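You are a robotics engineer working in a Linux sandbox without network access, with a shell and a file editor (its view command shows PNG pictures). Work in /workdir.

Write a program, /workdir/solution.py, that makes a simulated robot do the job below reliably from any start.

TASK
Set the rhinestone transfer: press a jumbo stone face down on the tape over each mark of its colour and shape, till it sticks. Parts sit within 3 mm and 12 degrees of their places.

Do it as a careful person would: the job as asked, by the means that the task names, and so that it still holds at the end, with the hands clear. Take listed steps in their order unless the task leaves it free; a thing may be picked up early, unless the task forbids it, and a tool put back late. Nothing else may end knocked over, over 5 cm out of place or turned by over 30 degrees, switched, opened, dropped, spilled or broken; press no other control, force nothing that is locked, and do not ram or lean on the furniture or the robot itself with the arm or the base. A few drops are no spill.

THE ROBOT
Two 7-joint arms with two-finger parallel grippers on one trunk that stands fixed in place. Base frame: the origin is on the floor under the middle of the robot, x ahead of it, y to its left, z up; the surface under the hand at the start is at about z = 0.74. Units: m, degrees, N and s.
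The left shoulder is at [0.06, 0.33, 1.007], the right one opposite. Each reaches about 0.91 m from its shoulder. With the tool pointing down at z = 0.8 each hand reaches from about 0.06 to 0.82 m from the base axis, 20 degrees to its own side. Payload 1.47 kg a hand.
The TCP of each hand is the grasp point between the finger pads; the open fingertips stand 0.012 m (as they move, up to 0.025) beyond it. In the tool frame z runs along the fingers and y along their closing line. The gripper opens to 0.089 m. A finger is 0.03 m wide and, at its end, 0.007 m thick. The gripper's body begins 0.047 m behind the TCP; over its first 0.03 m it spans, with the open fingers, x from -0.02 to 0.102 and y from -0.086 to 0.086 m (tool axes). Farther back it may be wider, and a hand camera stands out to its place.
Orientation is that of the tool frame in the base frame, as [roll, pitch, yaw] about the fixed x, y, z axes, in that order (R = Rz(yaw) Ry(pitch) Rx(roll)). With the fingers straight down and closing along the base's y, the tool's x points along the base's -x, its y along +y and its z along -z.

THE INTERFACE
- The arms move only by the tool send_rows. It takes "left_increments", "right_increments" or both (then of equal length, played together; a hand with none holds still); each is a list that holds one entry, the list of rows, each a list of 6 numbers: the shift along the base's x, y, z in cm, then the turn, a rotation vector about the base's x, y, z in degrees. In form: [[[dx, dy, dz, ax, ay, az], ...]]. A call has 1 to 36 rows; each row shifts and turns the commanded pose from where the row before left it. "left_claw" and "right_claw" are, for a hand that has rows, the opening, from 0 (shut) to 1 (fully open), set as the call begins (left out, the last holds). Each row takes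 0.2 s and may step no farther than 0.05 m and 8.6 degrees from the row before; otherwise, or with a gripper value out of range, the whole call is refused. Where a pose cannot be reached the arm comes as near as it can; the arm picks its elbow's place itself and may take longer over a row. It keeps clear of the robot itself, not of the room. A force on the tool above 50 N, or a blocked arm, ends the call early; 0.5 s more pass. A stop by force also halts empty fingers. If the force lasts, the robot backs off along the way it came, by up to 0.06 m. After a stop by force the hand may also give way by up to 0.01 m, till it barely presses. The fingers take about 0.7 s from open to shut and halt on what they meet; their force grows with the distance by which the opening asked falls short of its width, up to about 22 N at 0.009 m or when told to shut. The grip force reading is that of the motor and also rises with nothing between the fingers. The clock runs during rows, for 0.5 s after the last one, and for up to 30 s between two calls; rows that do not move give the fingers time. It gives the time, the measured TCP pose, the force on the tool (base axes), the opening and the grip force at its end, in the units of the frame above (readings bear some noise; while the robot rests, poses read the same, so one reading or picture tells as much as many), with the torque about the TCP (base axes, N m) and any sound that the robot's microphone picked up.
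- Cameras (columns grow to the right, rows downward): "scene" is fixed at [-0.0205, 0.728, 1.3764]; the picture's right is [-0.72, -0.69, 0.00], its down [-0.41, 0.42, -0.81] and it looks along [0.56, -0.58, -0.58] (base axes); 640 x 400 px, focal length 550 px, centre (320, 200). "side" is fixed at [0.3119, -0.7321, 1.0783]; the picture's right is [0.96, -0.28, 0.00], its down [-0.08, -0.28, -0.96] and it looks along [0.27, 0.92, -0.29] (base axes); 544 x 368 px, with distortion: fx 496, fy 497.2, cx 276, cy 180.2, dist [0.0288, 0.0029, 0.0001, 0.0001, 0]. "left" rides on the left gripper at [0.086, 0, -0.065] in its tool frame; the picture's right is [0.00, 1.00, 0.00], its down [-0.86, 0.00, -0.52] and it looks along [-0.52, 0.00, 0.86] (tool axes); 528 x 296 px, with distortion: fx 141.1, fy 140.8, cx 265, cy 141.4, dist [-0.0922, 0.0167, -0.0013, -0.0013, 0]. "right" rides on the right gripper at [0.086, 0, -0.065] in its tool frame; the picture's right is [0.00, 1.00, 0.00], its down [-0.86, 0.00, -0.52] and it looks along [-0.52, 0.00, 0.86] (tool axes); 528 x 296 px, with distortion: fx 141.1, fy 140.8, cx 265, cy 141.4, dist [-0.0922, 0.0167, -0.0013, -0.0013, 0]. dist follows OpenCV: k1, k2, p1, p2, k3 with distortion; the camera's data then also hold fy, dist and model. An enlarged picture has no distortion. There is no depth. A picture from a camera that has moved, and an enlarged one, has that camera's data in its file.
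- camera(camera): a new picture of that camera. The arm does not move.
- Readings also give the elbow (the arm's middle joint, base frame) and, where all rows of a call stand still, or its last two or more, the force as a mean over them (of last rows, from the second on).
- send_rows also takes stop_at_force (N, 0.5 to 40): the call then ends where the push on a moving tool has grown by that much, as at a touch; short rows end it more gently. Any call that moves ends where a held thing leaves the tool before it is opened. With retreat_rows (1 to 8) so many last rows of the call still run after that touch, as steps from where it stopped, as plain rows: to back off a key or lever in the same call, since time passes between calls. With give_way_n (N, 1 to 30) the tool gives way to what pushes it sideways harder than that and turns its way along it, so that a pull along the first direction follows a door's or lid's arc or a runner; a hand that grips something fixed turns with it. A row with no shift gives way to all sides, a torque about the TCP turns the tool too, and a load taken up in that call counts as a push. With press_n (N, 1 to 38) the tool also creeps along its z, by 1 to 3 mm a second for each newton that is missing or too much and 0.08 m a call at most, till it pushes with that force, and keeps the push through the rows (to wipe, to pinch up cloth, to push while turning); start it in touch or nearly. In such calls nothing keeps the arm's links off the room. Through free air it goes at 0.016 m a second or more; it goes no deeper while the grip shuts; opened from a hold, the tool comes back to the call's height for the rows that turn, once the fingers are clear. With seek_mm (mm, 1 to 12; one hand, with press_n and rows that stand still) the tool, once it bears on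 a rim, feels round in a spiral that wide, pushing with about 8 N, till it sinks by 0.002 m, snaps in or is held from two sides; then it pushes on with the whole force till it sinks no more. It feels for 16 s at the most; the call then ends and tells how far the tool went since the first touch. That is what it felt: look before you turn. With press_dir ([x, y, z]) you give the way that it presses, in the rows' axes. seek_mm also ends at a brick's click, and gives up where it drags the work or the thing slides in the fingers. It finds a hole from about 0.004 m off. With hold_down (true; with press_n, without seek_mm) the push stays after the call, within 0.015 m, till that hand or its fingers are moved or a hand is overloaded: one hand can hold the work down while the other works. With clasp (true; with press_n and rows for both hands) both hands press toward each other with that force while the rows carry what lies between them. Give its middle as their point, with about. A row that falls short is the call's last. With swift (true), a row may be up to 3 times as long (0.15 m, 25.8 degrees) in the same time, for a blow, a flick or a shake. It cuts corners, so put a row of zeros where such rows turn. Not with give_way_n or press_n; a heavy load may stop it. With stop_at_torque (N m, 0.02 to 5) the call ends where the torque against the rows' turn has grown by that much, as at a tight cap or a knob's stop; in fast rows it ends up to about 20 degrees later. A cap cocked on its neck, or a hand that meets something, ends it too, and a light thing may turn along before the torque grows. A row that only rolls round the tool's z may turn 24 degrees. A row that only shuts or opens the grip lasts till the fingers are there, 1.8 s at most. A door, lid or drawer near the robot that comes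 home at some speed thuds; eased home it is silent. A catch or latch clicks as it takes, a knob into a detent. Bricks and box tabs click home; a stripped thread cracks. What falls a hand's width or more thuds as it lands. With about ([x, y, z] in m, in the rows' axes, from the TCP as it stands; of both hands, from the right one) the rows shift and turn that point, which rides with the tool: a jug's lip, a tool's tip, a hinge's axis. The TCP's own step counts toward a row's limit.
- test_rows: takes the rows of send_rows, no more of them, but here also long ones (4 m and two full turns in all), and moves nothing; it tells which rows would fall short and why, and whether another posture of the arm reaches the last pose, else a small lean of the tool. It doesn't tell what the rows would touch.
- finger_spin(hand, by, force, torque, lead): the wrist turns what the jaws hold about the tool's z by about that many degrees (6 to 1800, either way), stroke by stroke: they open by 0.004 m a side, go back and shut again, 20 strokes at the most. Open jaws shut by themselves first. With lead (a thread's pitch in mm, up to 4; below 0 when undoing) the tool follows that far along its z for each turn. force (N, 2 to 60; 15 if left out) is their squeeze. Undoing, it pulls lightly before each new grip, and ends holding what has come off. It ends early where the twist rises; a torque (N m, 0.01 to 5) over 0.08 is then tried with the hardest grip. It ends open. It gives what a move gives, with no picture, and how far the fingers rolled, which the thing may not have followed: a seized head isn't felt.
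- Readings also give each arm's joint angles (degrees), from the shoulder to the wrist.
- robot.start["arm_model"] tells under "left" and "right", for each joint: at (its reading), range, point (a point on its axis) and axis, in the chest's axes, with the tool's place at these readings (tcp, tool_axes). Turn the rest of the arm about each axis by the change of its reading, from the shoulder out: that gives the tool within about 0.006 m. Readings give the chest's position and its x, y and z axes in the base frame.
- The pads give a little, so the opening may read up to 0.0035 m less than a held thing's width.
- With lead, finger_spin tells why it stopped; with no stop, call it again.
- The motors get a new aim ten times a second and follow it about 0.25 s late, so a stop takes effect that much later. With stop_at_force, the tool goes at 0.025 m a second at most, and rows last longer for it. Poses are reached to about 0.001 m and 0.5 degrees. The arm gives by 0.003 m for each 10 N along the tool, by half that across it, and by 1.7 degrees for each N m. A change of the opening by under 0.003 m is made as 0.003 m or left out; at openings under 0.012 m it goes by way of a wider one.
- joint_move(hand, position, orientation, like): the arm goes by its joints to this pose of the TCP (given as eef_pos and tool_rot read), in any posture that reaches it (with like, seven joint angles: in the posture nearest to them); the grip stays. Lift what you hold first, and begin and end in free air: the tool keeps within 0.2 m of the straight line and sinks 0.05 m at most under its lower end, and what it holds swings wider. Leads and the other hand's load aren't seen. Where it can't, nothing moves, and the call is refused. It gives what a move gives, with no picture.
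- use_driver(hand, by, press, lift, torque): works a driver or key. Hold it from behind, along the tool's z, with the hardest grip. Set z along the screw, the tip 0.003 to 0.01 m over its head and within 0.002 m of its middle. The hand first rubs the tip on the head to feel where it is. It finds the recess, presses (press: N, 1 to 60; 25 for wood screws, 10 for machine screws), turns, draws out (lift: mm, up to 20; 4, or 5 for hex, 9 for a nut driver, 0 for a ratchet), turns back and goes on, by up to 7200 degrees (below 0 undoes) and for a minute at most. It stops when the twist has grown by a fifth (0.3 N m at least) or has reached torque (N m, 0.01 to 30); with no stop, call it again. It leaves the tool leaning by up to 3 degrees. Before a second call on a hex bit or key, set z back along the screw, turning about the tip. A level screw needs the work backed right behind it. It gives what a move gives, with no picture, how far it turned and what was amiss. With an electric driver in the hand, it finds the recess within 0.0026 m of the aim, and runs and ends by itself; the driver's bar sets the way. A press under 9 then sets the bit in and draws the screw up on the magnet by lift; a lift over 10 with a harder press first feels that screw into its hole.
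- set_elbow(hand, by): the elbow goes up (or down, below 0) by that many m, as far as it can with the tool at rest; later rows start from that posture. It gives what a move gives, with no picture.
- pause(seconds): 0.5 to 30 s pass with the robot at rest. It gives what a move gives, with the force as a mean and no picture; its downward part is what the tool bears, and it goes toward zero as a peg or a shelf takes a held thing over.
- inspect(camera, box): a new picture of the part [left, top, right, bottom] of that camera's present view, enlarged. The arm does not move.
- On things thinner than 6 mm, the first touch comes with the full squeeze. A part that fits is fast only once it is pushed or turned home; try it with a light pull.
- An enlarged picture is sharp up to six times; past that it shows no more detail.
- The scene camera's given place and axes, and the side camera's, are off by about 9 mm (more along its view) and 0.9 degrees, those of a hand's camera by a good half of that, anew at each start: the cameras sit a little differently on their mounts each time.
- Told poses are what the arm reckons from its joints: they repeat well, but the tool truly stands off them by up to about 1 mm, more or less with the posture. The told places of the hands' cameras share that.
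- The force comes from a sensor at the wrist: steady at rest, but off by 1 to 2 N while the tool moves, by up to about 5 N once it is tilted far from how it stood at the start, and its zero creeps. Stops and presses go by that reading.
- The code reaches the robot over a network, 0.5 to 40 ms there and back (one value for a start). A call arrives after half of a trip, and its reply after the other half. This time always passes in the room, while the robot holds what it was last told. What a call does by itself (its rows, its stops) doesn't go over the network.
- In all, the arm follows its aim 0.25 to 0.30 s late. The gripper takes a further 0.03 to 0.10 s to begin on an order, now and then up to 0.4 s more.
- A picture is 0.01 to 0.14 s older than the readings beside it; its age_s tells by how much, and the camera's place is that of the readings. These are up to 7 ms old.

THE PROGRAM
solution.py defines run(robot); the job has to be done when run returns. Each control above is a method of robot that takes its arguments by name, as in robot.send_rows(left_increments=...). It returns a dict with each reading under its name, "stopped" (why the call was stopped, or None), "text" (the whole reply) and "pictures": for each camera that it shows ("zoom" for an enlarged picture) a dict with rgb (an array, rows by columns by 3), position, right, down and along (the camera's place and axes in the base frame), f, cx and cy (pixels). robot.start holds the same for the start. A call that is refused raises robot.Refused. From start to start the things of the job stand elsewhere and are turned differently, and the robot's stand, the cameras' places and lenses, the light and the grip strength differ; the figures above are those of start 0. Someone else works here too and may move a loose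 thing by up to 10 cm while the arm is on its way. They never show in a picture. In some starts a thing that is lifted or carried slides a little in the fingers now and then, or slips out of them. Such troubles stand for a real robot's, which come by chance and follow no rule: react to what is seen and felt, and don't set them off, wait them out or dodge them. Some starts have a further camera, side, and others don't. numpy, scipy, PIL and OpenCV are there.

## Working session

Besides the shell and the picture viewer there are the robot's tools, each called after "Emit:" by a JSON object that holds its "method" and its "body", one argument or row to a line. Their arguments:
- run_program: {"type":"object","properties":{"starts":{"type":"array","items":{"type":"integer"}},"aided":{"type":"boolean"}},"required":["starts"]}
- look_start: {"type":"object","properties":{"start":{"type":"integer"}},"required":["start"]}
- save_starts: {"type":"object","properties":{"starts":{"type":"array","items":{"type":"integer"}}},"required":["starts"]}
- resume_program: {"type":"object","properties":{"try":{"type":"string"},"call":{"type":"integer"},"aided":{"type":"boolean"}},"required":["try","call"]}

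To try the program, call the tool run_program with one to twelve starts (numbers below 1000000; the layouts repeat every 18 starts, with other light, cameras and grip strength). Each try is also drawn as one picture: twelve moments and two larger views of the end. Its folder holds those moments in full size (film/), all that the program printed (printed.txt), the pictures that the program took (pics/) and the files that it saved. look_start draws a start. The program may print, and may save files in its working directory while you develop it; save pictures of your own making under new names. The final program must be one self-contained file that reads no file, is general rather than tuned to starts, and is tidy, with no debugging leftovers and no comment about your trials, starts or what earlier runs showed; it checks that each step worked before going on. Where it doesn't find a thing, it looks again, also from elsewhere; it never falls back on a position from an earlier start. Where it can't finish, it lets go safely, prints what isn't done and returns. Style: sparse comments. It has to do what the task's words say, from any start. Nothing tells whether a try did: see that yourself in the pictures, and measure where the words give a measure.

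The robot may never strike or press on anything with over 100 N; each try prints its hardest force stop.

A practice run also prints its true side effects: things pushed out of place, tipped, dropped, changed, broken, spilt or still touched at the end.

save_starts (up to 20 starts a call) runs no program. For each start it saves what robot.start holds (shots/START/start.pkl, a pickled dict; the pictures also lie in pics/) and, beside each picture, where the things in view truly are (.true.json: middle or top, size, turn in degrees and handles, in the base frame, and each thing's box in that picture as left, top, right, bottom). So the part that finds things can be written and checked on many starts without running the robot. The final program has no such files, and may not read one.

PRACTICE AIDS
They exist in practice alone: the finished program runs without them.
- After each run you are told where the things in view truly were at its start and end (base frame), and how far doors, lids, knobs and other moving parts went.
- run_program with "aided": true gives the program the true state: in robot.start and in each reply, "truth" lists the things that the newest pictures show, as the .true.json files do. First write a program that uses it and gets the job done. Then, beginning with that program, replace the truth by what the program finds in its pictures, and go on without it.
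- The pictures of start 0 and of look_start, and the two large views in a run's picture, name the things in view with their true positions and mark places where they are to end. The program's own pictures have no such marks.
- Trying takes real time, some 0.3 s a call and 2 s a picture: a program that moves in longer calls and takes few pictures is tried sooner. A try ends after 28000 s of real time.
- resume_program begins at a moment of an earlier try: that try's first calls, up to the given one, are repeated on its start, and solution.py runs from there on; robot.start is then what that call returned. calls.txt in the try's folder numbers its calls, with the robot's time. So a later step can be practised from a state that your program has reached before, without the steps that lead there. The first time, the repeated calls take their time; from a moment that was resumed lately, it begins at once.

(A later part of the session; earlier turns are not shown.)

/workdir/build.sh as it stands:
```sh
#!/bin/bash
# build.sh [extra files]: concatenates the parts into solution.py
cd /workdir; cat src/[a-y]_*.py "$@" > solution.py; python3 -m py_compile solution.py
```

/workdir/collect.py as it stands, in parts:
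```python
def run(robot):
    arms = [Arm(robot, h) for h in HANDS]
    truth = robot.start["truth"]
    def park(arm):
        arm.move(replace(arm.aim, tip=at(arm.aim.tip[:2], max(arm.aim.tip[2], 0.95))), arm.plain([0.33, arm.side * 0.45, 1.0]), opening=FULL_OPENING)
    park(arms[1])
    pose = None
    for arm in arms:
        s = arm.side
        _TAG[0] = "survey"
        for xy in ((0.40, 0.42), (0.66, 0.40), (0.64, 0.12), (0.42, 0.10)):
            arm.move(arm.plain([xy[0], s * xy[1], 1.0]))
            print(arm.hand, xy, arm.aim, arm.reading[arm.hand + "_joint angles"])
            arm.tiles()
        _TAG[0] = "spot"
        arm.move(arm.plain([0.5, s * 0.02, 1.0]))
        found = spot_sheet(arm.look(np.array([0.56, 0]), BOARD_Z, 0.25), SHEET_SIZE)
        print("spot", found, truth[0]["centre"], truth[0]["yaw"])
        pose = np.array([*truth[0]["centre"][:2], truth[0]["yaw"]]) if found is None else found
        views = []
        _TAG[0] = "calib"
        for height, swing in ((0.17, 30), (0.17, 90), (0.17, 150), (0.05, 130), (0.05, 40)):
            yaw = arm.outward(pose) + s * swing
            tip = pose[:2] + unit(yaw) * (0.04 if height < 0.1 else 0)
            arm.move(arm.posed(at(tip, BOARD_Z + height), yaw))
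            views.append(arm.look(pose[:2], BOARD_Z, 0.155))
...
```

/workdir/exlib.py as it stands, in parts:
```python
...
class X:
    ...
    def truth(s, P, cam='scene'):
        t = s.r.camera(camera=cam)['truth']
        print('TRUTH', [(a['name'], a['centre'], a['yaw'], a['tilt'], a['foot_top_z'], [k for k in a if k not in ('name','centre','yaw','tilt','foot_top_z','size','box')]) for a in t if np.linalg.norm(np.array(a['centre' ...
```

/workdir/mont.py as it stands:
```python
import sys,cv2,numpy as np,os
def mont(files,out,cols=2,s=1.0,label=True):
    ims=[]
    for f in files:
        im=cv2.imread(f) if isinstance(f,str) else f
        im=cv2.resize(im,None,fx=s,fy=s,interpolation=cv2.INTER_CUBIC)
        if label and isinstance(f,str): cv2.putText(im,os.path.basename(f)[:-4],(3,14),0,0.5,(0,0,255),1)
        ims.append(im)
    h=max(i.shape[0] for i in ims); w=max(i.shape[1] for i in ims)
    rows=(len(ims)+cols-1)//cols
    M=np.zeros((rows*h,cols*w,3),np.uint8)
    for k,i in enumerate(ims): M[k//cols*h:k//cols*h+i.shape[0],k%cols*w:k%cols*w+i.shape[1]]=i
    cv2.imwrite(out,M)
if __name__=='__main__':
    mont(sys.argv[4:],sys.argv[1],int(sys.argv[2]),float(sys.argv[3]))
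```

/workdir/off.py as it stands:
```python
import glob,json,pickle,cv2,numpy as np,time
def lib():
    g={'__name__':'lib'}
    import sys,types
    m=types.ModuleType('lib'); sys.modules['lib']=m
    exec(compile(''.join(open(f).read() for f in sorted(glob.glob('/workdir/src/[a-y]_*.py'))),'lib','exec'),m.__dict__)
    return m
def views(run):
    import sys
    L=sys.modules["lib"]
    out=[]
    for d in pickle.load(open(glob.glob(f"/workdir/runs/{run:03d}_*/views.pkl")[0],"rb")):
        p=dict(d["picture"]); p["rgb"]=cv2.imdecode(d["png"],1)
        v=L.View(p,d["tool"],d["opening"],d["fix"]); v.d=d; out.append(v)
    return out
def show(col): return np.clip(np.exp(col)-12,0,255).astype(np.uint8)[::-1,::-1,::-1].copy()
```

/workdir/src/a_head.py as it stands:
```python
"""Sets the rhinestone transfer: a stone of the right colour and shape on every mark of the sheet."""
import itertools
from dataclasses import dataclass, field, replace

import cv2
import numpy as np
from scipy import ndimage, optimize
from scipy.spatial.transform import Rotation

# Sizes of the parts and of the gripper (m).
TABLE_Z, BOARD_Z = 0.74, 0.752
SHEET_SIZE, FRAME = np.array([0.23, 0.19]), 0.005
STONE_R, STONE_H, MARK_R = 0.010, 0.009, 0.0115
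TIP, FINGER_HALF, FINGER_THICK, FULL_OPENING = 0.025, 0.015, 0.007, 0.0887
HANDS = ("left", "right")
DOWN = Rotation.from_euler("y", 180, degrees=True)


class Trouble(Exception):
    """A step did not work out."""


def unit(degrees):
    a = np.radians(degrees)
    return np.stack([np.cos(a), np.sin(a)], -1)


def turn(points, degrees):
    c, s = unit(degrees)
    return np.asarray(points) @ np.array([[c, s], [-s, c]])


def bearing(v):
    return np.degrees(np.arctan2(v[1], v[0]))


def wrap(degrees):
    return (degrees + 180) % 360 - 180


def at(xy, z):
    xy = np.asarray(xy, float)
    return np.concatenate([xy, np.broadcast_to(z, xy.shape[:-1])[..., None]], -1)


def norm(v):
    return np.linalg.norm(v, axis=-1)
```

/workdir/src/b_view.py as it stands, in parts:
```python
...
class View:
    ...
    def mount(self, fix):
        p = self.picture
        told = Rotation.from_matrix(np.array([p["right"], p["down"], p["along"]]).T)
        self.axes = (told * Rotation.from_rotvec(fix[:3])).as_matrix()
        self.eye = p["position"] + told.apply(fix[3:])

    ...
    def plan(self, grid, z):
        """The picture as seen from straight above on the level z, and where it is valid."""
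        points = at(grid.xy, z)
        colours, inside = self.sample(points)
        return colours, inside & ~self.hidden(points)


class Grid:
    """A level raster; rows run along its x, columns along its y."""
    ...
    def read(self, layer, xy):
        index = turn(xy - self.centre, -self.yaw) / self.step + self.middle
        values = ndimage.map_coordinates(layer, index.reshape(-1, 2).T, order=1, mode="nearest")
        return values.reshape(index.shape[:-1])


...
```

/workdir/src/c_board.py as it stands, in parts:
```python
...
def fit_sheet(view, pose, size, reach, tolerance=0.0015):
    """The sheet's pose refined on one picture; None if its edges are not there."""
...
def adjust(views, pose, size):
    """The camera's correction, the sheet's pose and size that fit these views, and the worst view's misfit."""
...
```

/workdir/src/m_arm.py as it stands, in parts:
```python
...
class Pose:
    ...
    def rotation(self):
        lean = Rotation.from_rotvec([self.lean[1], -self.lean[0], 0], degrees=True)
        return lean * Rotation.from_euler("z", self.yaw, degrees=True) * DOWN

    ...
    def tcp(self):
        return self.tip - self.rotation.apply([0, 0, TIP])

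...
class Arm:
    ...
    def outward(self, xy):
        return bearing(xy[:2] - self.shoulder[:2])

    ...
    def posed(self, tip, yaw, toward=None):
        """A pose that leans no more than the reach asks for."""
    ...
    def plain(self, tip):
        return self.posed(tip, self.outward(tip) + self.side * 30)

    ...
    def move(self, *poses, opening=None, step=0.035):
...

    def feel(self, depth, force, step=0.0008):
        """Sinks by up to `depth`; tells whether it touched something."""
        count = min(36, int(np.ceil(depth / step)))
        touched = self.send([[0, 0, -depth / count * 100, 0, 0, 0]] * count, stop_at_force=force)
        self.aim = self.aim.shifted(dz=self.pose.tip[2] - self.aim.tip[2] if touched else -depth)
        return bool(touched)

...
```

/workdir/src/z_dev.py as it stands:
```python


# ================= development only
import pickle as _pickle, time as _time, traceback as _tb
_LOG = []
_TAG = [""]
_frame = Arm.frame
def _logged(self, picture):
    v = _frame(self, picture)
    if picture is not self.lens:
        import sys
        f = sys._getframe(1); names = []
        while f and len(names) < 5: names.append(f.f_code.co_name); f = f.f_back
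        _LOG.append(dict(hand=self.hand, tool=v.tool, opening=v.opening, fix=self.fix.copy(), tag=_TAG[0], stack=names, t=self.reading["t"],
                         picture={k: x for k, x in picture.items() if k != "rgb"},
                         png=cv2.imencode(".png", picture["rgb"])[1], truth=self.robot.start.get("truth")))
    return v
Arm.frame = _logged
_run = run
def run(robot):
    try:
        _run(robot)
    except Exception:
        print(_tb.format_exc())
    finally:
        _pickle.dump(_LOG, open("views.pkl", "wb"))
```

View /workdir/v/m0.png

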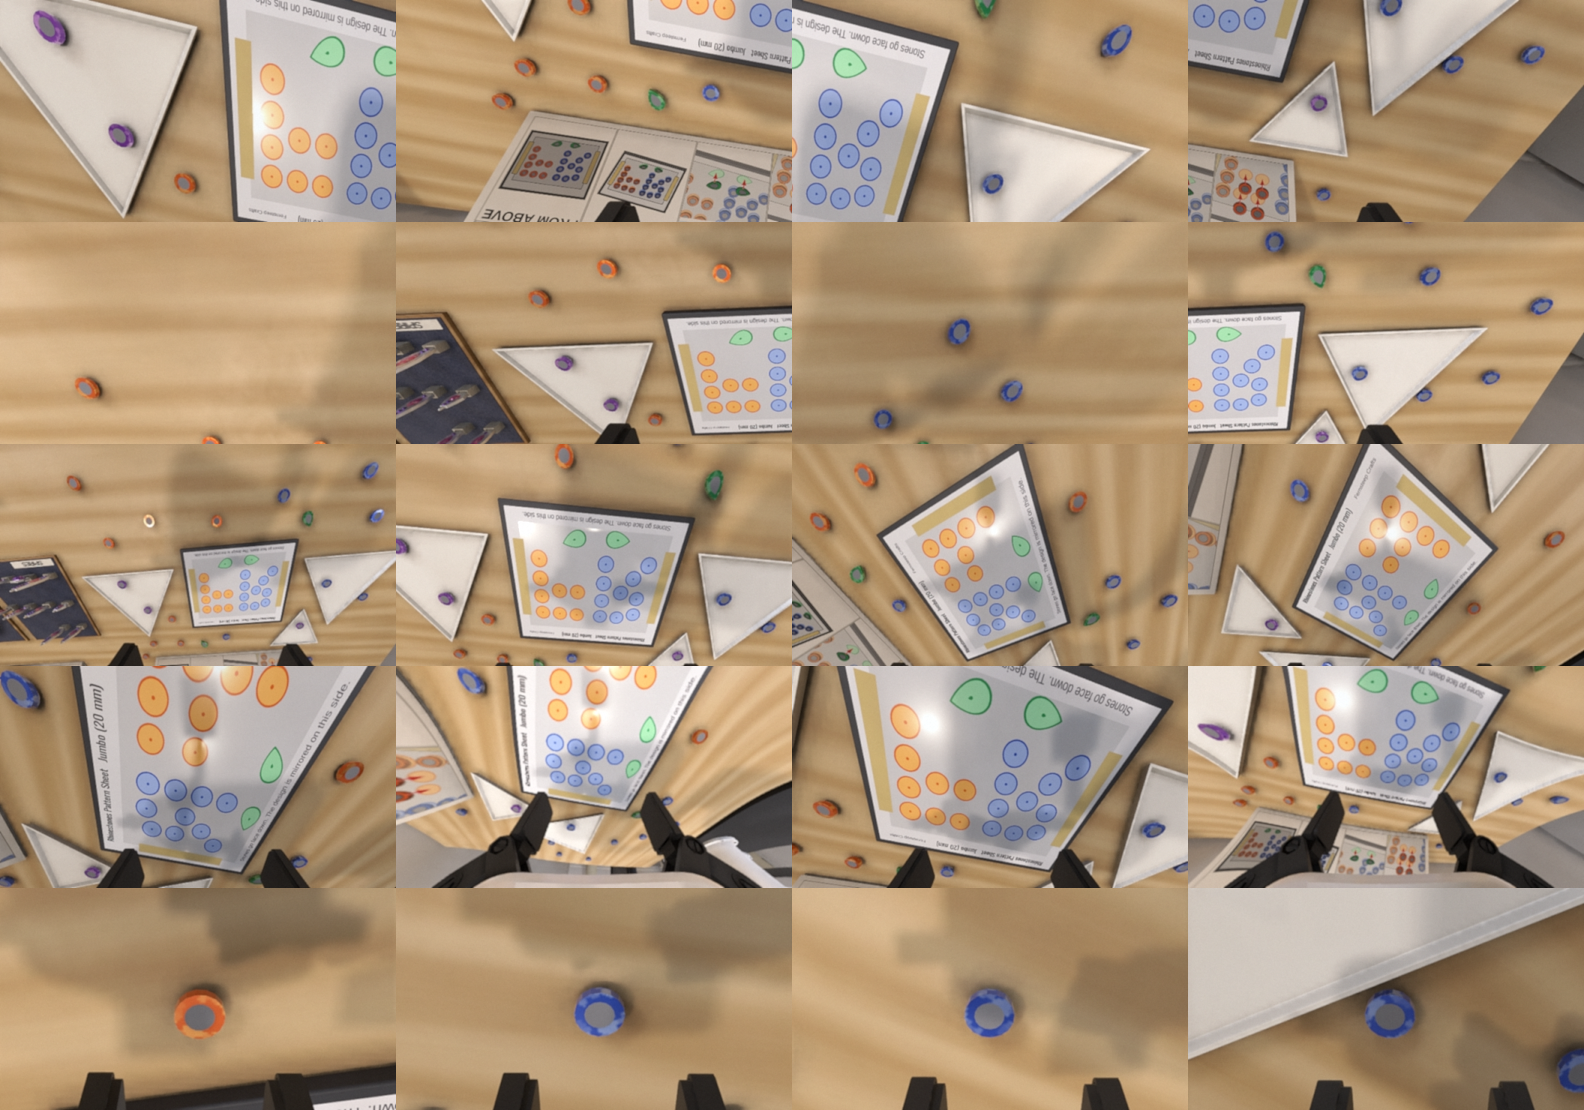

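```bash
cd /workdir; cat > ex1.py <<'E'


def run(robot):
    arms = [Arm(robot, h) for h in HANDS]
    print(robot.start["arm_model"]["right"])
    rng = np.random.default_rng(0)
    def show(arm, tag=""):
        extra = [t for t in arm.reading['text'].split('\n') if not t.startswith(('left', 'right', 'chest', 't:'))]
        print(arm.hand[0], tag, arm.aim.tip.round(2), round(arm.aim.yaw), round(arm.aim.yaw - arm.outward(arm.aim.tip)), round(norm(arm.aim.lean)), np.round(arm.reading[arm.hand + "_joint angles"]).astype(int), np.round(arm.reading[arm.hand + "_elbow"], 2), extra)
    def reset(arm):
        pose = arm.plain([0.40, arm.side * 0.42, 0.98])
        az = arm.outward(pose.tip)
        arm.reading = robot.joint_move(hand=arm.hand, position=pose.tcp.tolist(), orientation=pose.rotation.as_euler("xyz", degrees=True).tolist(), like=[-arm.side * az, -20, 0, 120, 0, 80, -150])
        arm.aim = pose
        show(arm, "reset")
    for arm in arms:
        reset(arm)
    for arm in arms:
        s = arm.side
        for k in range(24):
            if k % 2:
                xy, sw = [rng.uniform(0.45, 0.62), s * rng.uniform(-0.1, 0.1)], rng.uniform(30, 210)
            else:
                xy, sw = [rng.uniform(0.3, 0.78), s * rng.uniform(0, 0.45)], 30
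            try:
                arm.move(arm.posed(at(xy, 0.9), arm.outward(np.array(xy)) + s * sw))
                show(arm)
            except Trouble as e:
                show(arm, str(e))
        reset(arm)
E
./build.sh ex1.py
```

```text
(no output)
```

Emit:
{"method": "run_program", "body": {
  "starts": [0],
  "aided": true
}}

```text
start 0: the program ran to its end; ended at 163 s after 52 calls; force stops 0; side effects: none; picture: runs/013_start0/film.png
truly, at the start (base frame, m): pattern board middle [0.565, 0.085, 0.746], turned -90.0 degrees; jumbo orange stone middle [0.422, 0.043, 0.744], turned 66.0 degrees; jumbo orange stone middle [0.765, -0.195, 0.744], turned 132.0 degrees; jumbo orange stone middle [0.635, -0.086, 0.744], turned 88.0 degrees; jumbo orange stone middle [0.72, -0.077, 0.744], turned -96.0 degrees; jumbo orange stone middle [0.348, -0.196, 0.744], turned 41.0 degrees; jumbo orange stone middle [0.412, -0.084, 0.744], turned 87.0 degrees; jumbo orange stone middle [0.715, -0.157, 0.744], turned 136.0 degrees; jumbo orange stone middle [0.443, -0.176, 0.744], turned 71.0 degrees; jumbo blue stone middle [0.609, 0.391, 0.744], turned 7.0 degrees; jumbo blue stone middle [0.317, 0.233, 0.744], turned 140.0 degrees; jumbo blue stone middle [0.394, 0.163, 0.744], turned 104.0 degrees; jumbo blue stone middle [0.438, 0.342, 0.744], turned -88.0 degrees; jumbo blue stone middle [0.48, 0.488, 0.744], turned -2.0 degrees; jumbo blue stone middle [0.372, 0.301, 0.744], turned -106.0 degrees; jumbo blue stone middle [0.565, 0.289, 0.748], turned -15.0 degrees
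truly, at the end (base frame, m): pattern board middle [0.565, 0.085, 0.746], turned -90.0 degrees; jumbo orange stone middle [0.422, 0.043, 0.744], turned 66.0 degrees; jumbo orange stone middle [0.765, -0.195, 0.744], turned 132.0 degrees; jumbo orange stone middle [0.635, -0.086, 0.744], turned 88.0 degrees; jumbo orange stone middle [0.72, -0.077, 0.744], turned -96.0 degrees; jumbo orange stone middle [0.348, -0.196, 0.744], turned 41.0 degrees; jumbo orange stone middle [0.412, -0.084, 0.744], turned 87.0 degrees; jumbo orange stone middle [0.715, -0.157, 0.744], turned 136.0 degrees; jumbo orange stone middle [0.443, -0.176, 0.744], turned 71.0 degrees; jumbo blue stone middle [0.609, 0.391, 0.744], turned 7.0 degrees; jumbo blue stone middle [0.317, 0.233, 0.744], turned 140.0 degrees; jumbo blue stone middle [0.394, 0.163, 0.744], turned 104.0 degrees; jumbo blue stone middle [0.438, 0.342, 0.744], turned -88.0 degrees; jumbo blue stone middle [0.48, 0.488, 0.744], turned -2.0 degrees; jumbo blue stone middle [0.372, 0.301, 0.744], turned -106.0 degrees; jumbo blue stone middle [0.565, 0.289, 0.748], turned -15.0 degrees
  0.9 ] 8 30 0 [  30  -23   -7  147   -3   57 -148] [0.   0.37 1.3 ] []
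l  [ 0.59 -0.05  0.9 ] 3 39 0 [  38   39   -2   69    2   72 -141] [0.24 0.19 1.2 ] []
l reset [0.4  0.42 0.98] 45 30 0 [  -2  -25  -11  134   -5   70 -146] [-0.02  0.34  1.29] []
r  [ 0.49 -0.09  0.9 ] -1 -30 0 [  21    8    8  115   -1   57 -149] [ 0.14 -0.29  1.29] []
r  [ 0.47 -0.02  0.9 ] -46 -84 0 [ 29  11  10 111  -2  58 -95] [ 0.15 -0.27  1.29] []
r  [ 0.62 -0.09  0.9 ] -7 -30 0 [  16   30   10   84   -6   67 -147] [ 0.24 -0.27  1.24] []
r  [0.61 0.03 0.9 ] -16 -49 0 [  27   41   10   66   -7   74 -127] [ 0.26 -0.22  1.2 ] []
r  [ 0.6  -0.42  0.9 ] -39 -30 0 [  -5   17   -5  102    2   61 -151] [ 0.2  -0.35  1.27] []
r  [ 0.52 -0.09  0.9 ] -93 -120 0 [ 22  13   6 108  -2  59 -59] [ 0.16 -0.28  1.28] []
r  [ 0.5  -0.28  0.9 ] -24 -30 0 [   7   -1    0  126    0   56 -150] [ 0.1  -0.32  1.3 ] []
r  [ 0.62 -0.09  0.9 ] -90 -113 0 [ 24  29  -1  84   0  67 -68] [ 0.23 -0.25  1.24] []
r  [ 0.66 -0.22  0.9 ] -20 -30 0 [   4   30    8   83   -4   67 -147] [ 0.25 -0.31  1.23] []
r  [ 0.54 -0.06  0.9 ] -75 -105 0 [ 23  18   7 101  -3  61 -74] [ 0.19 -0.27  1.27] []
r  [ 0.65 -0.32  0.9 ] -29 -30 0 [  -1   26    2   89   -1   65 -150] [ 0.24 -0.33  1.25] []
r  [0.61 0.08 0.9 ] -125 -161 0 [ 38  49  -3  52   2  79 -20] [ 0.26 -0.18  1.16] []
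r  [ 0.75 -0.44  0.9 ] -39 -30 1 [ -11   51    4   48   -3   80 -149] [ 0.32 -0.38  1.15] []
r  [ 0.45 -0.07  0.9 ] -173 -207 0 [ 30   2   3 122   0  56  27] [ 0.11 -0.3   1.3 ] []
r  [ 0.76 -0.07  0.9 ] -9 -30 12 [  13   53   17   49  -15   67 -144] [ 0.32 -0.26  1.14] []
r  [ 0.62 -0.08  0.9 ] -154 -178 0 [27 29 -4 84  2 67 -3] [ 0.23 -0.25  1.24] []
r  [ 0.53 -0.1   0.9 ] -4 -30 0 [  11   12   16  110   -4   59 -147] [ 0.17 -0.29  1.28] []
r  [ 0.59 -0.08  0.9 ] -53 -78 0 [ 17  23  10  94  -4  64 -99] [ 0.21 -0.27  1.25] []
r  [ 0.56 -0.2   0.9 ] -15 -30 0 [   4   11   12  111   -2   58 -148] [ 0.16 -0.31  1.29] []
r  [0.61 0.09 0.9 ] -124 -162 1 [ 38  51   0  49   0  80 -18] [ 0.27 -0.17  1.15] []
r  [ 0.59 -0.01  0.9 ] 1 -30 0 [  14   33   22   80  -13   69 -142] [ 0.25 -0.26  1.23] []
r  [0.57 0.1  0.9 ] -127 -166 0 [ 39  43   1  62  -1  75 -13] [ 0.24 -0.18  1.18] []
r  [ 0.55 -0.42  0.9 ] -40 -30 0 [  -5    7   -6  116    1   57 -151] [ 0.15 -0.34  1.29] []
r  [ 0.46 -0.07  0.9 ] -9 -42 0 [  18    5   16  119   -2   57 -137] [ 0.13 -0.29  1.29] []
r reset [ 0.4  -0.42  0.98] -45 -30 0 [  -1  -25  -12  134   -5   70 -146] [-0.02 -0.34  1.29] []
```

```bash
cd /workdir; python3 - <<'E'
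s=open('src/m_arm.py').read()
s=s.replace('''    def feel(self''','''    def park(self):
        """Out of the way, with the elbow up, which keeps all joints far from their stops."""
        rest = self.plain([0.38, self.side * 0.45, HIGH_Z])
        self.move(replace(self.aim, tip=at(self.aim.tip[:2], max(self.aim.tip[2], HIGH_Z - 0.1))), rest)
        if abs(self.reading[self.hand + "_joint angles"][2]) > 25:
            try:
                self.reading = self.robot.joint_move(
                    hand=self.hand, position=rest.tcp.tolist(), like=[-15, -25, 0, 130, 0, 70, -150],
                    orientation=rest.rotation.as_euler("xyz", degrees=True).tolist())
            except self.robot.Refused as refusal:
                print(f"The {self.hand} arm keeps its posture: {refusal}")

    def feel(self''')
open('src/m_arm.py','w').write(s)
s=open('src/a_head.py').read()
s=s.replace('TABLE_Z, BOARD_Z = 0.74, 0.752','TABLE_Z, BOARD_Z, HIGH_Z = 0.74, 0.752, 1.0').replace('np.array([0.23, 0.19]), 0.005','np.array([0.228, 0.188]), 0.006')
open('src/a_head.py','w').write(s)
s=open('collect.py').read()
a=s.index('    def park'); b=s.index('    pose = None')
s=s[:a]+'    for arm in arms: arm.park()\n'+s[b:]
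s=s.replace('park(arm)','arm.park()').replace('''            print(arm.hand, xy, arm.aim, arm.reading[arm.hand + "_joint angles"])\n''','')
s=s.replace('print("spot", found, truth[0]["centre"], truth[0]["yaw"])','print("spot", None if found is None else found.round(3))')
open('collect.py','w').write(s)
E
./build.sh collect.py src/z_dev.py
```

```text
(no output)
```

Emit:
{"method": "run_program", "body": {
  "starts": [1,2,4,7,11,13],
  "aided": true
}}

```text
start 1: the program ran to its end; ended at 77 s after 90 calls; force stops 0; side effects: none; picture: runs/014_start1/film.png
truly, at the start (base frame, m): pattern board middle [0.565, -0.065, 0.746], turned -90.0 degrees; jumbo orange stone middle [0.433, -0.046, 0.744], turned 57.0 degrees; jumbo orange stone middle [0.638, -0.215, 0.744], turned -51.0 degrees; jumbo orange stone middle [0.741, -0.221, 0.744], turned -74.0 degrees; jumbo orange stone middle [0.702, -0.41, 0.744], turned 150.0 degrees; jumbo orange stone middle [0.361, -0.204, 0.744], turned -78.0 degrees; jumbo orange stone middle [0.723, -0.181, 0.744], turned 80.0 degrees; jumbo orange stone middle [0.418, -0.269, 0.744], turned 94.0 degrees; jumbo orange stone middle [0.752, -0.348, 0.744], turned 135.0 degrees; jumbo blue stone middle [0.413, 0.114, 0.744], turned 81.0 degrees; jumbo blue stone middle [0.541, 0.345, 0.744], turned -154.0 degrees; jumbo blue stone middle [0.638, 0.308, 0.744], turned -108.0 degrees; jumbo blue stone middle [0.485, 0.331, 0.744], turned 136.0 degrees; jumbo blue stone middle [0.345, 0.141, 0.744], turned -13.0 degrees; jumbo blue stone middle [0.462, 0.156, 0.744], turned -129.0 degrees; jumbo blue stone middle [0.519, 0.263, 0.749], turned -150.0 degrees
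truly, at the end (base frame, m): pattern board middle [0.565, -0.065, 0.746], turned -90.0 degrees; jumbo orange stone middle [0.433, -0.046, 0.744], turned 57.0 degrees; jumbo orange stone middle [0.638, -0.215, 0.744], turned -51.0 degrees; jumbo orange stone middle [0.741, -0.221, 0.744], turned -74.0 degrees; jumbo orange stone middle [0.702, -0.41, 0.744], turned 150.0 degrees; jumbo orange stone middle [0.361, -0.204, 0.744], turned -78.0 degrees; jumbo orange stone middle [0.723, -0.181, 0.744], turned 80.0 degrees; jumbo orange stone middle [0.418, -0.269, 0.744], turned 94.0 degrees; jumbo orange stone middle [0.752, -0.348, 0.744], turned 135.0 degrees; jumbo blue stone middle [0.413, 0.114, 0.744], turned 81.0 degrees; jumbo blue stone middle [0.541, 0.345, 0.744], turned -154.0 degrees; jumbo blue stone middle [0.638, 0.308, 0.744], turned -108.0 degrees; jumbo blue stone middle [0.485, 0.331, 0.744], turned 136.0 degrees; jumbo blue stone middle [0.345, 0.141, 0.744], turned -13.0 degrees; jumbo blue stone middle [0.462, 0.156, 0.744], turned -129.0 degrees; jumbo blue stone middle [0.519, 0.263, 0.749], turned -150.0 degrees
spot [ 5.6700e-01 -6.2000e-02  9.0077e+01]
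calib left [-0.18 -0.74  0.23] [  1.7   1.8 -13.9] [ 5.63600e-01 -6.42000e-02  8.96824e+01] [0.2264 0.1863] 0.23
spot [ 5.6400e-01 -6.8000e-02  8.9625e+01]
calib right [0.16 0.58 0.01] [-0.3  5.  -2.3] [ 5.66100e-01 -6.53000e-02  8.98791e+01] [0.2258 0.186 ] 0.6

start 2: the program ran to its end; ended at 77 s after 90 calls; force stops 0; side effects: none; picture: runs/014_start2/film.png
truly, at the start (base frame, m): pattern board middle [0.565, -0.065, 0.746], turned -90.0 degrees; jumbo orange stone middle [0.699, -0.082, 0.744], turned -83.0 degrees; jumbo orange stone middle [0.722, -0.168, 0.744], turned 108.0 degrees; jumbo orange stone middle [0.726, -0.207, 0.744], turned 100.0 degrees; jumbo orange stone middle [0.627, -0.233, 0.744], turned 14.0 degrees; jumbo orange stone middle [0.668, -0.393, 0.744], turned 31.0 degrees; jumbo orange stone middle [0.397, -0.284, 0.744], turned 11.0 degrees; jumbo orange stone middle [0.717, -0.35, 0.744], turned 16.0 degrees; jumbo orange stone middle [0.414, -0.135, 0.744], turned 171.0 degrees; jumbo blue stone middle [0.593, 0.106, 0.744], turned -25.0 degrees; jumbo blue stone middle [0.533, 0.11, 0.748], turned -40.0 degrees; jumbo blue stone middle [0.55, 0.274, 0.744], turned 134.0 degrees; jumbo blue stone middle [0.578, 0.316, 0.744], turned -158.0 degrees; jumbo blue stone middle [0.691, 0.28, 0.744], turned -29.0 degrees; jumbo blue stone middle [0.417, -0.082, 0.744], turned 119.0 degrees; jumbo blue stone middle [0.347, -0.035, 0.744], turned 19.0 degrees
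truly, at the end (base frame, m): pattern board middle [0.565, -0.065, 0.746], turned -90.0 degrees; jumbo orange stone middle [0.699, -0.082, 0.744], turned -83.0 degrees; jumbo orange stone middle [0.722, -0.168, 0.744], turned 108.0 degrees; jumbo orange stone middle [0.726, -0.207, 0.744], turned 100.0 degrees; jumbo orange stone middle [0.627, -0.233, 0.744], turned 14.0 degrees; jumbo orange stone middle [0.668, -0.393, 0.744], turned 31.0 degrees; jumbo orange stone middle [0.397, -0.284, 0.744], turned 11.0 degrees; jumbo orange stone middle [0.717, -0.35, 0.744], turned 16.0 degrees; jumbo orange stone middle [0.414, -0.135, 0.744], turned 171.0 degrees; jumbo blue stone middle [0.593, 0.106, 0.744], turned -25.0 degrees; jumbo blue stone middle [0.533, 0.11, 0.748], turned -40.0 degrees; jumbo blue stone middle [0.55, 0.274, 0.744], turned 134.0 degrees; jumbo blue stone middle [0.578, 0.316, 0.744], turned -158.0 degrees; jumbo blue stone middle [0.691, 0.28, 0.744], turned -29.0 degrees; jumbo blue stone middle [0.417, -0.082, 0.744], turned 119.0 degrees; jumbo blue stone middle [0.347, -0.035, 0.744], turned 19.0 degrees
spot [ 5.6600e-01 -6.4000e-02  9.0105e+01]
calib left [0.3  0.05 0.27] [-2.5 -0.7  5.3] [ 5.65000e-01 -6.49000e-02  8.97948e+01] [0.2273 0.1869] 0.45
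spot [ 5.6800e-01 -5.5000e-02  9.0452e+01]
calib right [-0.01 -0.97  0.63] [-3.   0.4 -4.7] [ 5.65600e-01 -6.50000e-02  8.94964e+01] [0.226  0.1858] 0.4

start 4: the program ran to its end; ended at 82 s after 90 calls; force stops 0; side effects: none; picture: runs/014_start4/film.png
truly, at the start (base frame, m): pattern board middle [0.565, -0.115, 0.746], turned -90.0 degrees; jumbo orange stone middle [0.736, -0.248, 0.744], turned -119.0 degrees; jumbo orange stone middle [0.699, -0.39, 0.744], turned 61.0 degrees; jumbo orange stone middle [0.727, -0.298, 0.744], turned 11.0 degrees; jumbo orange stone middle [0.564, -0.465, 0.744], turned 144.0 degrees; jumbo orange stone middle [0.53, -0.31, 0.748], turned 125.0 degrees; jumbo orange stone middle [0.621, -0.275, 0.744], turned 157.0 degrees; jumbo orange stone middle [0.339, -0.251, 0.744], turned 65.0 degrees; jumbo orange stone middle [0.429, -0.449, 0.744], turned -135.0 degrees; jumbo blue stone middle [0.541, 0.17, 0.748], turned -81.0 degrees; jumbo blue stone middle [0.423, 0.032, 0.744], turned -23.0 degrees; jumbo blue stone middle [0.732, -0.111, 0.744], turned 43.0 degrees; jumbo blue stone middle [0.728, -0.064, 0.744], turned 89.0 degrees; jumbo blue stone middle [0.796, 0.178, 0.744], turned 85.0 degrees; jumbo blue stone middle [0.523, 0.135, 0.748], turned -4.0 degrees; jumbo blue stone middle [0.395, 0.078, 0.744], turned -80.0 degrees
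truly, at the end (base frame, m): pattern board middle [0.565, -0.115, 0.746], turned -90.0 degrees; jumbo orange stone middle [0.736, -0.248, 0.744], turned -119.0 degrees; jumbo orange stone middle [0.699, -0.39, 0.744], turned 61.0 degrees; jumbo orange stone middle [0.727, -0.298, 0.744], turned 11.0 degrees; jumbo orange stone middle [0.564, -0.465, 0.744], turned 144.0 degrees; jumbo orange stone middle [0.53, -0.31, 0.748], turned 125.0 degrees; jumbo orange stone middle [0.621, -0.275, 0.744], turned 157.0 degrees; jumbo orange stone middle [0.339, -0.251, 0.744], turned 65.0 degrees; jumbo orange stone middle [0.429, -0.449, 0.744], turned -135.0 degrees; jumbo blue stone middle [0.541, 0.17, 0.748], turned -81.0 degrees; jumbo blue stone middle [0.423, 0.032, 0.744], turned -23.0 degrees; jumbo blue stone middle [0.732, -0.111, 0.744], turned 43.0 degrees; jumbo blue stone middle [0.728, -0.064, 0.744], turned 89.0 degrees; jumbo blue stone middle [0.796, 0.178, 0.744], turned 85.0 degrees; jumbo blue stone middle [0.523, 0.135, 0.748], turned -4.0 degrees; jumbo blue stone middle [0.395, 0.078, 0.744], turned -80.0 degrees
spot [ 0.572 -0.114 90.004]
calib left [ 0.05 -0.08 -0.02] [  0.3   0.2 -17.2] [ 0.5644 -0.1157 90.0875] [0.2275 0.1873] 0.41
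spot [ 0.557 -0.112 89.759]
calib right [-0.34  0.02  0.13] [-4.1  3.6  4.4] [ 0.5644 -0.1147 89.7836] [0.226  0.1862] 0.22

start 7: the program ran to its end; ended at 74 s after 90 calls; force stops 0; side effects: none; picture: runs/014_start7/film.png
truly, at the start (base frame, m): pattern board middle [0.489, -0.032, 0.746], turned -2.0 degrees; jumbo orange stone middle [0.727, -0.128, 0.744], turned -176.0 degrees; jumbo orange stone middle [0.476, -0.161, 0.744], turned 91.0 degrees; jumbo orange stone middle [0.726, -0.358, 0.744], turned -175.0 degrees; jumbo orange stone middle [0.363, -0.189, 0.744], turned -170.0 degrees; jumbo orange stone middle [0.646, -0.138, 0.744], turned -52.0 degrees; jumbo orange stone middle [0.626, -0.28, 0.748], turned -48.0 degrees; jumbo orange stone middle [0.63, -0.184, 0.744], turned 139.0 degrees; jumbo orange stone middle [0.716, -0.267, 0.744], turned 2.0 degrees; jumbo blue stone middle [0.401, 0.102, 0.744], turned -111.0 degrees; jumbo blue stone middle [0.589, 0.365, 0.744], turned -173.0 degrees; jumbo blue stone middle [0.522, 0.405, 0.744], turned -84.0 degrees; jumbo blue stone middle [0.339, 0.129, 0.744], turned 152.0 degrees; jumbo blue stone middle [0.664, 0.02, 0.744], turned 82.0 degrees; jumbo blue stone middle [0.527, 0.203, 0.748], turned 83.0 degrees; jumbo blue stone middle [0.728, -0.078, 0.744], turned -109.0 degrees
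truly, at the end (base frame, m): pattern board middle [0.489, -0.032, 0.746], turned -2.0 degrees; jumbo orange stone middle [0.727, -0.128, 0.744], turned -176.0 degrees; jumbo orange stone middle [0.476, -0.161, 0.744], turned 91.0 degrees; jumbo orange stone middle [0.726, -0.358, 0.744], turned -175.0 degrees; jumbo orange stone middle [0.363, -0.189, 0.744], turned -170.0 degrees; jumbo orange stone middle [0.646, -0.138, 0.744], turned -52.0 degrees; jumbo orange stone middle [0.626, -0.28, 0.748], turned -48.0 degrees; jumbo orange stone middle [0.63, -0.184, 0.744], turned 139.0 degrees; jumbo orange stone middle [0.716, -0.267, 0.744], turned 2.0 degrees; jumbo blue stone middle [0.401, 0.102, 0.744], turned -111.0 degrees; jumbo blue stone middle [0.589, 0.365, 0.744], turned -173.0 degrees; jumbo blue stone middle [0.522, 0.405, 0.744], turned -84.0 degrees; jumbo blue stone middle [0.339, 0.129, 0.744], turned 152.0 degrees; jumbo blue stone middle [0.664, 0.02, 0.744], turned 82.0 degrees; jumbo blue stone middle [0.527, 0.203, 0.748], turned 83.0 degrees; jumbo blue stone middle [0.728, -0.078, 0.744], turned -109.0 degrees
spot [ 4.88000e-01 -3.50000e-02  1.77831e+02]
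calib left [-0.21 -0.22  0.27] [ 3.1 -3.5  7.4] [ 4.894000e-01 -3.100000e-02  1.773945e+02] [0.2264 0.1865] 0.75
spot [ 4.85000e-01 -4.10000e-02  1.77776e+02]
calib right [-0.2   0.23  0.1 ] [5.8 1.2 3.9] [ 4.885000e-01 -3.300000e-02  1.777962e+02] [0.2263 0.1863] 0.21

start 11: the program ran to its end; ended at 77 s after 89 calls; force stops 0; side effects: none; picture: runs/014_start11/film.png
truly, at the start (base frame, m): pattern board middle [0.458, 0.025, 0.746], turned -178.0 degrees; jumbo orange stone middle [0.68, 0.053, 0.744], turned -89.0 degrees; jumbo orange stone middle [0.617, -0.061, 0.744], turned -128.0 degrees; jumbo orange stone middle [0.455, -0.13, 0.744], turned 149.0 degrees; jumbo orange stone middle [0.733, 0.036, 0.744], turned 21.0 degrees; jumbo orange stone middle [0.715, -0.215, 0.744], turned -92.0 degrees; jumbo orange stone middle [0.647, -0.312, 0.744], turned 162.0 degrees; jumbo orange stone middle [0.734, -0.144, 0.744], turned -3.0 degrees; jumbo orange stone middle [0.629, -0.26, 0.744], turned -31.0 degrees; jumbo blue stone middle [0.493, 0.177, 0.744], turned -111.0 degrees; jumbo blue stone middle [0.649, 0.094, 0.744], turned 70.0 degrees; jumbo blue stone middle [0.531, 0.219, 0.748], turned -38.0 degrees; jumbo blue stone middle [0.684, -0.019, 0.744], turned 36.0 degrees; jumbo blue stone middle [0.474, 0.293, 0.744], turned -42.0 degrees; jumbo blue stone middle [0.43, 0.412, 0.744], turned -64.0 degrees; jumbo blue stone middle [0.735, 0.32, 0.744], turned -38.0 degrees
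truly, at the end (base frame, m): pattern board middle [0.458, 0.025, 0.746], turned -178.0 degrees; jumbo orange stone middle [0.68, 0.053, 0.744], turned -89.0 degrees; jumbo orange stone middle [0.617, -0.061, 0.744], turned -128.0 degrees; jumbo orange stone middle [0.455, -0.13, 0.744], turned 149.0 degrees; jumbo orange stone middle [0.733, 0.036, 0.744], turned 21.0 degrees; jumbo orange stone middle [0.715, -0.215, 0.744], turned -92.0 degrees; jumbo orange stone middle [0.647, -0.312, 0.744], turned 162.0 degrees; jumbo orange stone middle [0.734, -0.144, 0.744], turned -3.0 degrees; jumbo orange stone middle [0.629, -0.26, 0.744], turned -31.0 degrees; jumbo blue stone middle [0.493, 0.177, 0.744], turned -111.0 degrees; jumbo blue stone middle [0.649, 0.094, 0.744], turned 70.0 degrees; jumbo blue stone middle [0.531, 0.219, 0.748], turned -38.0 degrees; jumbo blue stone middle [0.684, -0.019, 0.744], turned 36.0 degrees; jumbo blue stone middle [0.474, 0.293, 0.744], turned -42.0 degrees; jumbo blue stone middle [0.43, 0.412, 0.744], turned -64.0 degrees; jumbo blue stone middle [0.735, 0.32, 0.744], turned -38.0 degrees
spot [0.458 0.025 0.976]
calib left [-0.14  0.88 -0.29] [-4.6 -0.3 -0.8] [0.4585 0.0254 1.6448] [0.2265 0.1864] 0.2
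spot [0.463 0.019 1.928]
calib right [0.18 0.05 0.51] [ 3.  -0.9 -5. ] [0.4583 0.0237 1.4269] [0.2266 0.1865] 0.24

start 13: the program ran to its end; ended at 80 s after 90 calls; force stops 0; side effects: none; picture: runs/014_start13/film.png
truly, at the start (base frame, m): pattern board middle [0.665, -0.015, 0.746], turned -90.0 degrees; jumbo orange stone middle [0.484, 0.022, 0.744], turned -25.0 degrees; jumbo orange stone middle [0.573, -0.348, 0.744], turned 28.0 degrees; jumbo orange stone middle [0.83, -0.21, 0.744], turned 148.0 degrees; jumbo orange stone middle [0.443, -0.215, 0.744], turned -63.0 degrees; jumbo orange stone middle [0.511, -0.18, 0.744], turned -131.0 degrees; jumbo orange stone middle [0.626, -0.211, 0.748], turned 133.0 degrees; jumbo orange stone middle [0.706, -0.191, 0.744], turned 109.0 degrees; jumbo orange stone middle [0.553, -0.242, 0.744], turned -21.0 degrees; jumbo blue stone middle [0.84, 0.331, 0.744], turned -92.0 degrees; jumbo blue stone middle [0.714, 0.407, 0.744], turned -45.0 degrees; jumbo blue stone middle [0.404, 0.233, 0.744], turned -151.0 degrees; jumbo blue stone middle [0.663, 0.189, 0.748], turned 28.0 degrees; jumbo blue stone middle [0.479, 0.175, 0.744], turned 42.0 degrees; jumbo blue stone middle [0.552, 0.365, 0.744], turned 146.0 degrees; jumbo blue stone middle [0.564, 0.315, 0.744], turned 164.0 degrees
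truly, at the end (base frame, m): pattern board middle [0.665, -0.015, 0.746], turned -90.0 degrees; jumbo orange stone middle [0.484, 0.022, 0.744], turned -25.0 degrees; jumbo orange stone middle [0.573, -0.348, 0.744], turned 28.0 degrees; jumbo orange stone middle [0.83, -0.21, 0.744], turned 148.0 degrees; jumbo orange stone middle [0.443, -0.215, 0.744], turned -63.0 degrees; jumbo orange stone middle [0.511, -0.18, 0.744], turned -131.0 degrees; jumbo orange stone middle [0.626, -0.211, 0.748], turned 133.0 degrees; jumbo orange stone middle [0.706, -0.191, 0.744], turned 109.0 degrees; jumbo orange stone middle [0.553, -0.242, 0.744], turned -21.0 degrees; jumbo blue stone middle [0.84, 0.331, 0.744], turned -92.0 degrees; jumbo blue stone middle [0.714, 0.407, 0.744], turned -45.0 degrees; jumbo blue stone middle [0.404, 0.233, 0.744], turned -151.0 degrees; jumbo blue stone middle [0.663, 0.189, 0.748], turned 28.0 degrees; jumbo blue stone middle [0.479, 0.175, 0.744], turned 42.0 degrees; jumbo blue stone middle [0.552, 0.365, 0.744], turned 146.0 degrees; jumbo blue stone middle [0.564, 0.315, 0.744], turned 164.0 degrees
spot None
calib left [ 0.01  0.39 -0.13] [ 2.1  1.8 -3.3] [ 6.65300e-01 -1.54000e-02 -9.00162e+01] [0.2261 0.186 ] 0.22
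spot None
calib right [ 0.26 -0.12 -0.53] [2.6 0.5 5.5] [ 6.65200e-01 -1.47000e-02 -8.96249e+01] [0.2258 0.1858] 0.28
```

```bash
cd /workdir; sed -i 's/np.array(\[0.228, 0.188\]), 0.006/np.array([0.226, 0.186]), 0.007/' src/a_head.py
sed -i 's|def views(run):|def views(run,start="*"):|; s|{run:03d}_\*|{run:03d}_start{start}|' off.py
python3 - <<'E'
from off import *
from mont import mont
L=lib()
np.set_printoptions(suppress=True,linewidth=200)
ims=[]
for s in (1,2,4,7,11,13):
    V=views(14,s)
    t=V[0].d['truth'][0]
    for h in L.HANDS:
        C=[v for v in V if v.d['tag']=='calib' and v.d['hand']==h]
        if s==13: ims+=[v.picture['rgb'][...,::-1].copy() for v in V if v.d['tag']=='spot' and v.d['hand']==h]
        fix,pose,size,mis=L.adjust(C,np.array([*t['centre'][:2],t['yaw']]),L.SHEET_SIZE)
        out=[]
        for v in C:
            p=L.fit_sheet(v,pose,size,0.005)
            out.append('None' if p is None else '%.1f %.1f %.2f'%tuple((p-pose)*[1e3,1e3,1]))
        print(s,h[0],(fix[3:]*1e3).round(1),(size*1e3).round(1),' | '.join(out))
    ims+= [[v for v in V if v.d['tag']=='calib'][k].picture['rgb'][...,::-1].copy() for k in (1,12)] if s!=13 else []
mont(ims,'v/m0.png',4,0.75)
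E
```

```text
1 l [  1.7   1.8 -13.8] [226.4 186.3] -0.0 0.1 0.01 | 0.1 0.1 -0.01 | 0.1 -0.1 -0.06 | -0.2 0.0 0.05 | 0.0 -0.0 -0.03 | 0.0 -0.0 0.06 | -0.2 -0.1 -0.00
1 r [-0.3  5.  -2.3] [225.8 186. ] 0.1 0.4 -0.01 | -0.1 0.1 0.00 | -0.1 -0.1 0.03 | 0.3 -0.0 0.07 | -0.0 0.0 0.01 | -0.1 -0.0 -0.05 | -0.1 -0.1 -0.02
2 l [-2.5 -0.7  5.4] [227.3 186.9] 0.1 0.1 -0.08 | -0.1 0.1 0.17 | 0.2 -0.1 -0.11 | -0.2 0.0 0.00 | -0.2 0.0 -0.02 | -0.0 -0.0 -0.01 | -0.0 -0.2 -0.03
2 r [-2.9  0.3 -4.7] [225.9 185.7] 0.1 0.1 0.00 | -0.1 0.2 -0.02 | -0.1 -0.0 0.05 | 0.2 -0.4 0.00 | 0.0 -0.4 -0.04 | -0.0 -0.0 -0.02 | -0.1 -0.2 -0.04
4 l [  0.3   0.2 -17.1] [227.5 187.2] 0.1 -0.1 -0.01 | -0.1 0.0 -0.01 | 0.1 -0.1 -0.04 | -0.1 -0.0 0.10 | 0.2 0.0 -0.01 | -0.0 0.0 0.01 | 0.0 -0.1 -0.08
4 r [-4.   3.6  4.4] [226.  186.2] 0.0 0.1 0.01 | 0.0 0.1 0.03 | -0.2 0.0 0.02 | 0.2 -0.0 -0.01 | 0.0 -0.0 -0.00 | 0.0 -0.1 -0.03 | -0.1 -0.2 -0.02
7 l [ 3.1 -3.5  7.5] [226.4 186.5] 0.0 -0.1 -0.00 | -0.1 -0.1 -0.03 | -0.2 0.0 -0.03 | 0.1 -0.0 0.06 | 0.1 -0.0 -0.02 | 0.0 0.4 -0.03 | 0.0 0.4 0.01
7 r [5.8 1.2 3.9] [226.2 186.2] -0.1 0.1 -0.00 | -0.1 -0.1 0.01 | 0.0 0.1 -0.03 | 0.1 -0.0 -0.03 | -0.0 0.0 0.02 | 0.0 0.1 0.04 | -0.0 -0.1 0.02
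11 l [-4.7 -0.2 -0.8] [226.6 186.4] 0.0 0.0 0.02 | -0.0 0.1 0.00 | 0.1 -0.0 0.01 | -0.1 -0.0 0.02 | 0.0 0.0 -0.02 | -0.0 0.0 0.02 | 0.0 -0.1 -0.05
11 r [ 3.1 -0.8 -5. ] [226.5 186.5] 0.1 0.0 -0.05 | -0.0 0.1 -0.01 | -0.1 -0.0 0.00 | 0.1 0.0 0.03 | -0.0 -0.0 -0.03 | 0.0 -0.0 0.00 | 0.0 -0.3 -0.08
13 l [ 2.1  1.8 -3.3] [226.1 186.1] 0.1 0.2 0.03 | 0.0 -0.2 -0.01 | 0.0 0.1 -0.05 | -0.2 0.0 -0.00 | 0.1 -0.0 -0.09 | -0.1 0.0 -0.04 | -0.0 -0.1 0.06
13 r [2.6 0.5 5.5] [225.8 185.8] 0.0 -0.1 0.02 | 0.1 -0.2 -0.01 | 0.2 0.1 -0.01 | -0.1 -0.0 -0.04 | -0.2 -0.0 -0.00 | -0.2 0.2 0.02 | -0.5 0.0 0.10
```

View /workdir/v/m0.png

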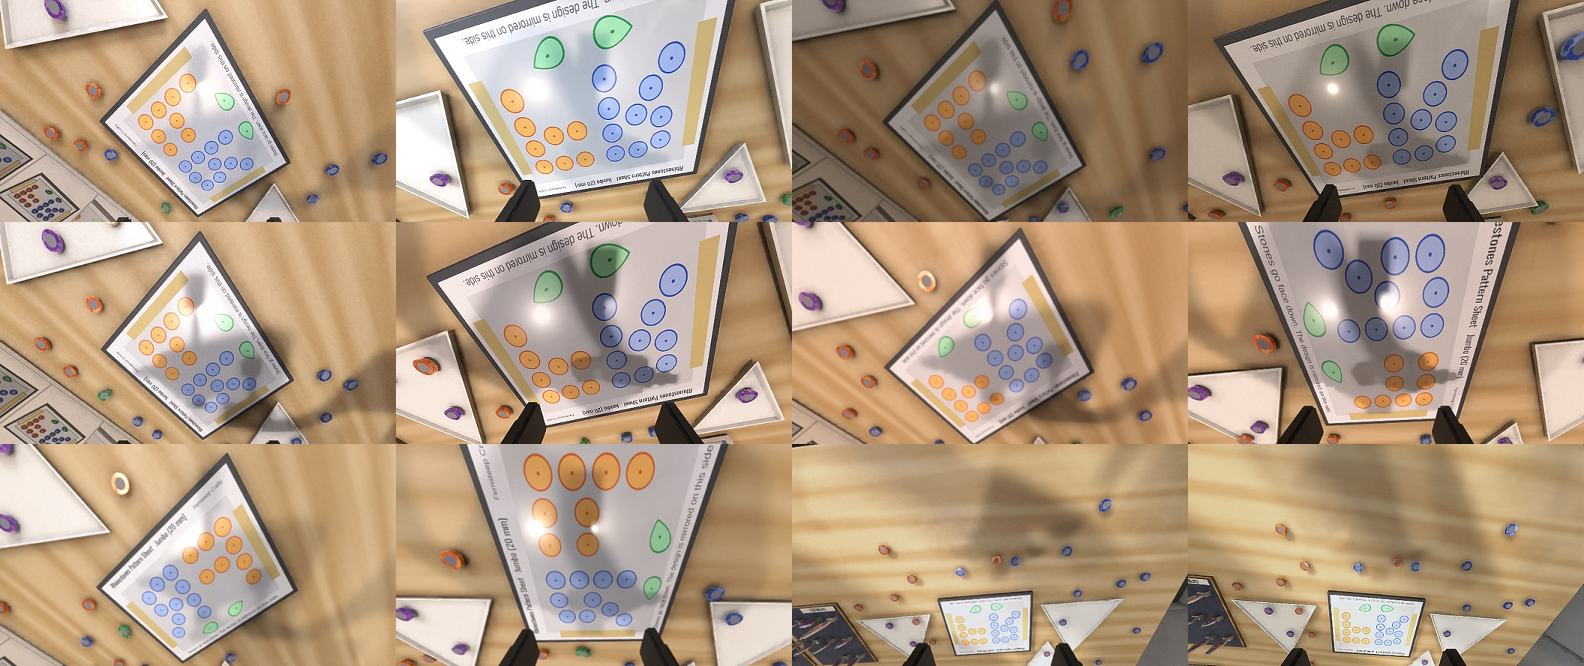

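```bash
cd /workdir; cat > ds.py <<'E'
from off import *
import sys
np.set_printoptions(suppress=True,linewidth=200)
def dataset(L,run,s):
    V=views(run,s); t=V[0].d['truth']
    out={'truth':t,'V':V}
    for h in L.HANDS:
        C=[v for v in V if v.d['tag']=='calib' and v.d['hand']==h]
        fix,pose,size,mis=L.adjust(C,np.array([*t[0]['centre'][:2],t[0]['yaw']]),L.SHEET_SIZE)
        for v in V:
            if v.d['hand']==h: v.mount(fix)
        out[h]=(fix,pose,size,C)
    return out
E
python3 - <<'E'
from ds import *
from mont import mont
L=lib()
ims=[]
for s in (1,2,4,7,11,13):
    D=dataset(L,14,s)
    S=[v for v in D['V'] if v.d['tag']=='survey']
    g=L.Grid((0.56,0),(0.36,0.6),0.0015)
    st=[]
    for v in S:
        c,ok=v.plan(g,0.749); c=c.copy(); c[~ok]=np.nan; st.append(c)
    st=np.array(st); n=(~np.isnan(st[...,0])).sum(0)
    import warnings; warnings.simplefilter('ignore')
    m=np.nan_to_num(np.nanmedian(st,0),nan=2.5)
    ims.append(show(m))
    if s==1: cov=cv2.applyColorMap((np.minimum(n,8)*31).astype(np.uint8)[::-1,::-1],2)
mont(ims[:5]+[cov],'v/m0.png',2,1)
E
```

```text
(no output)
```

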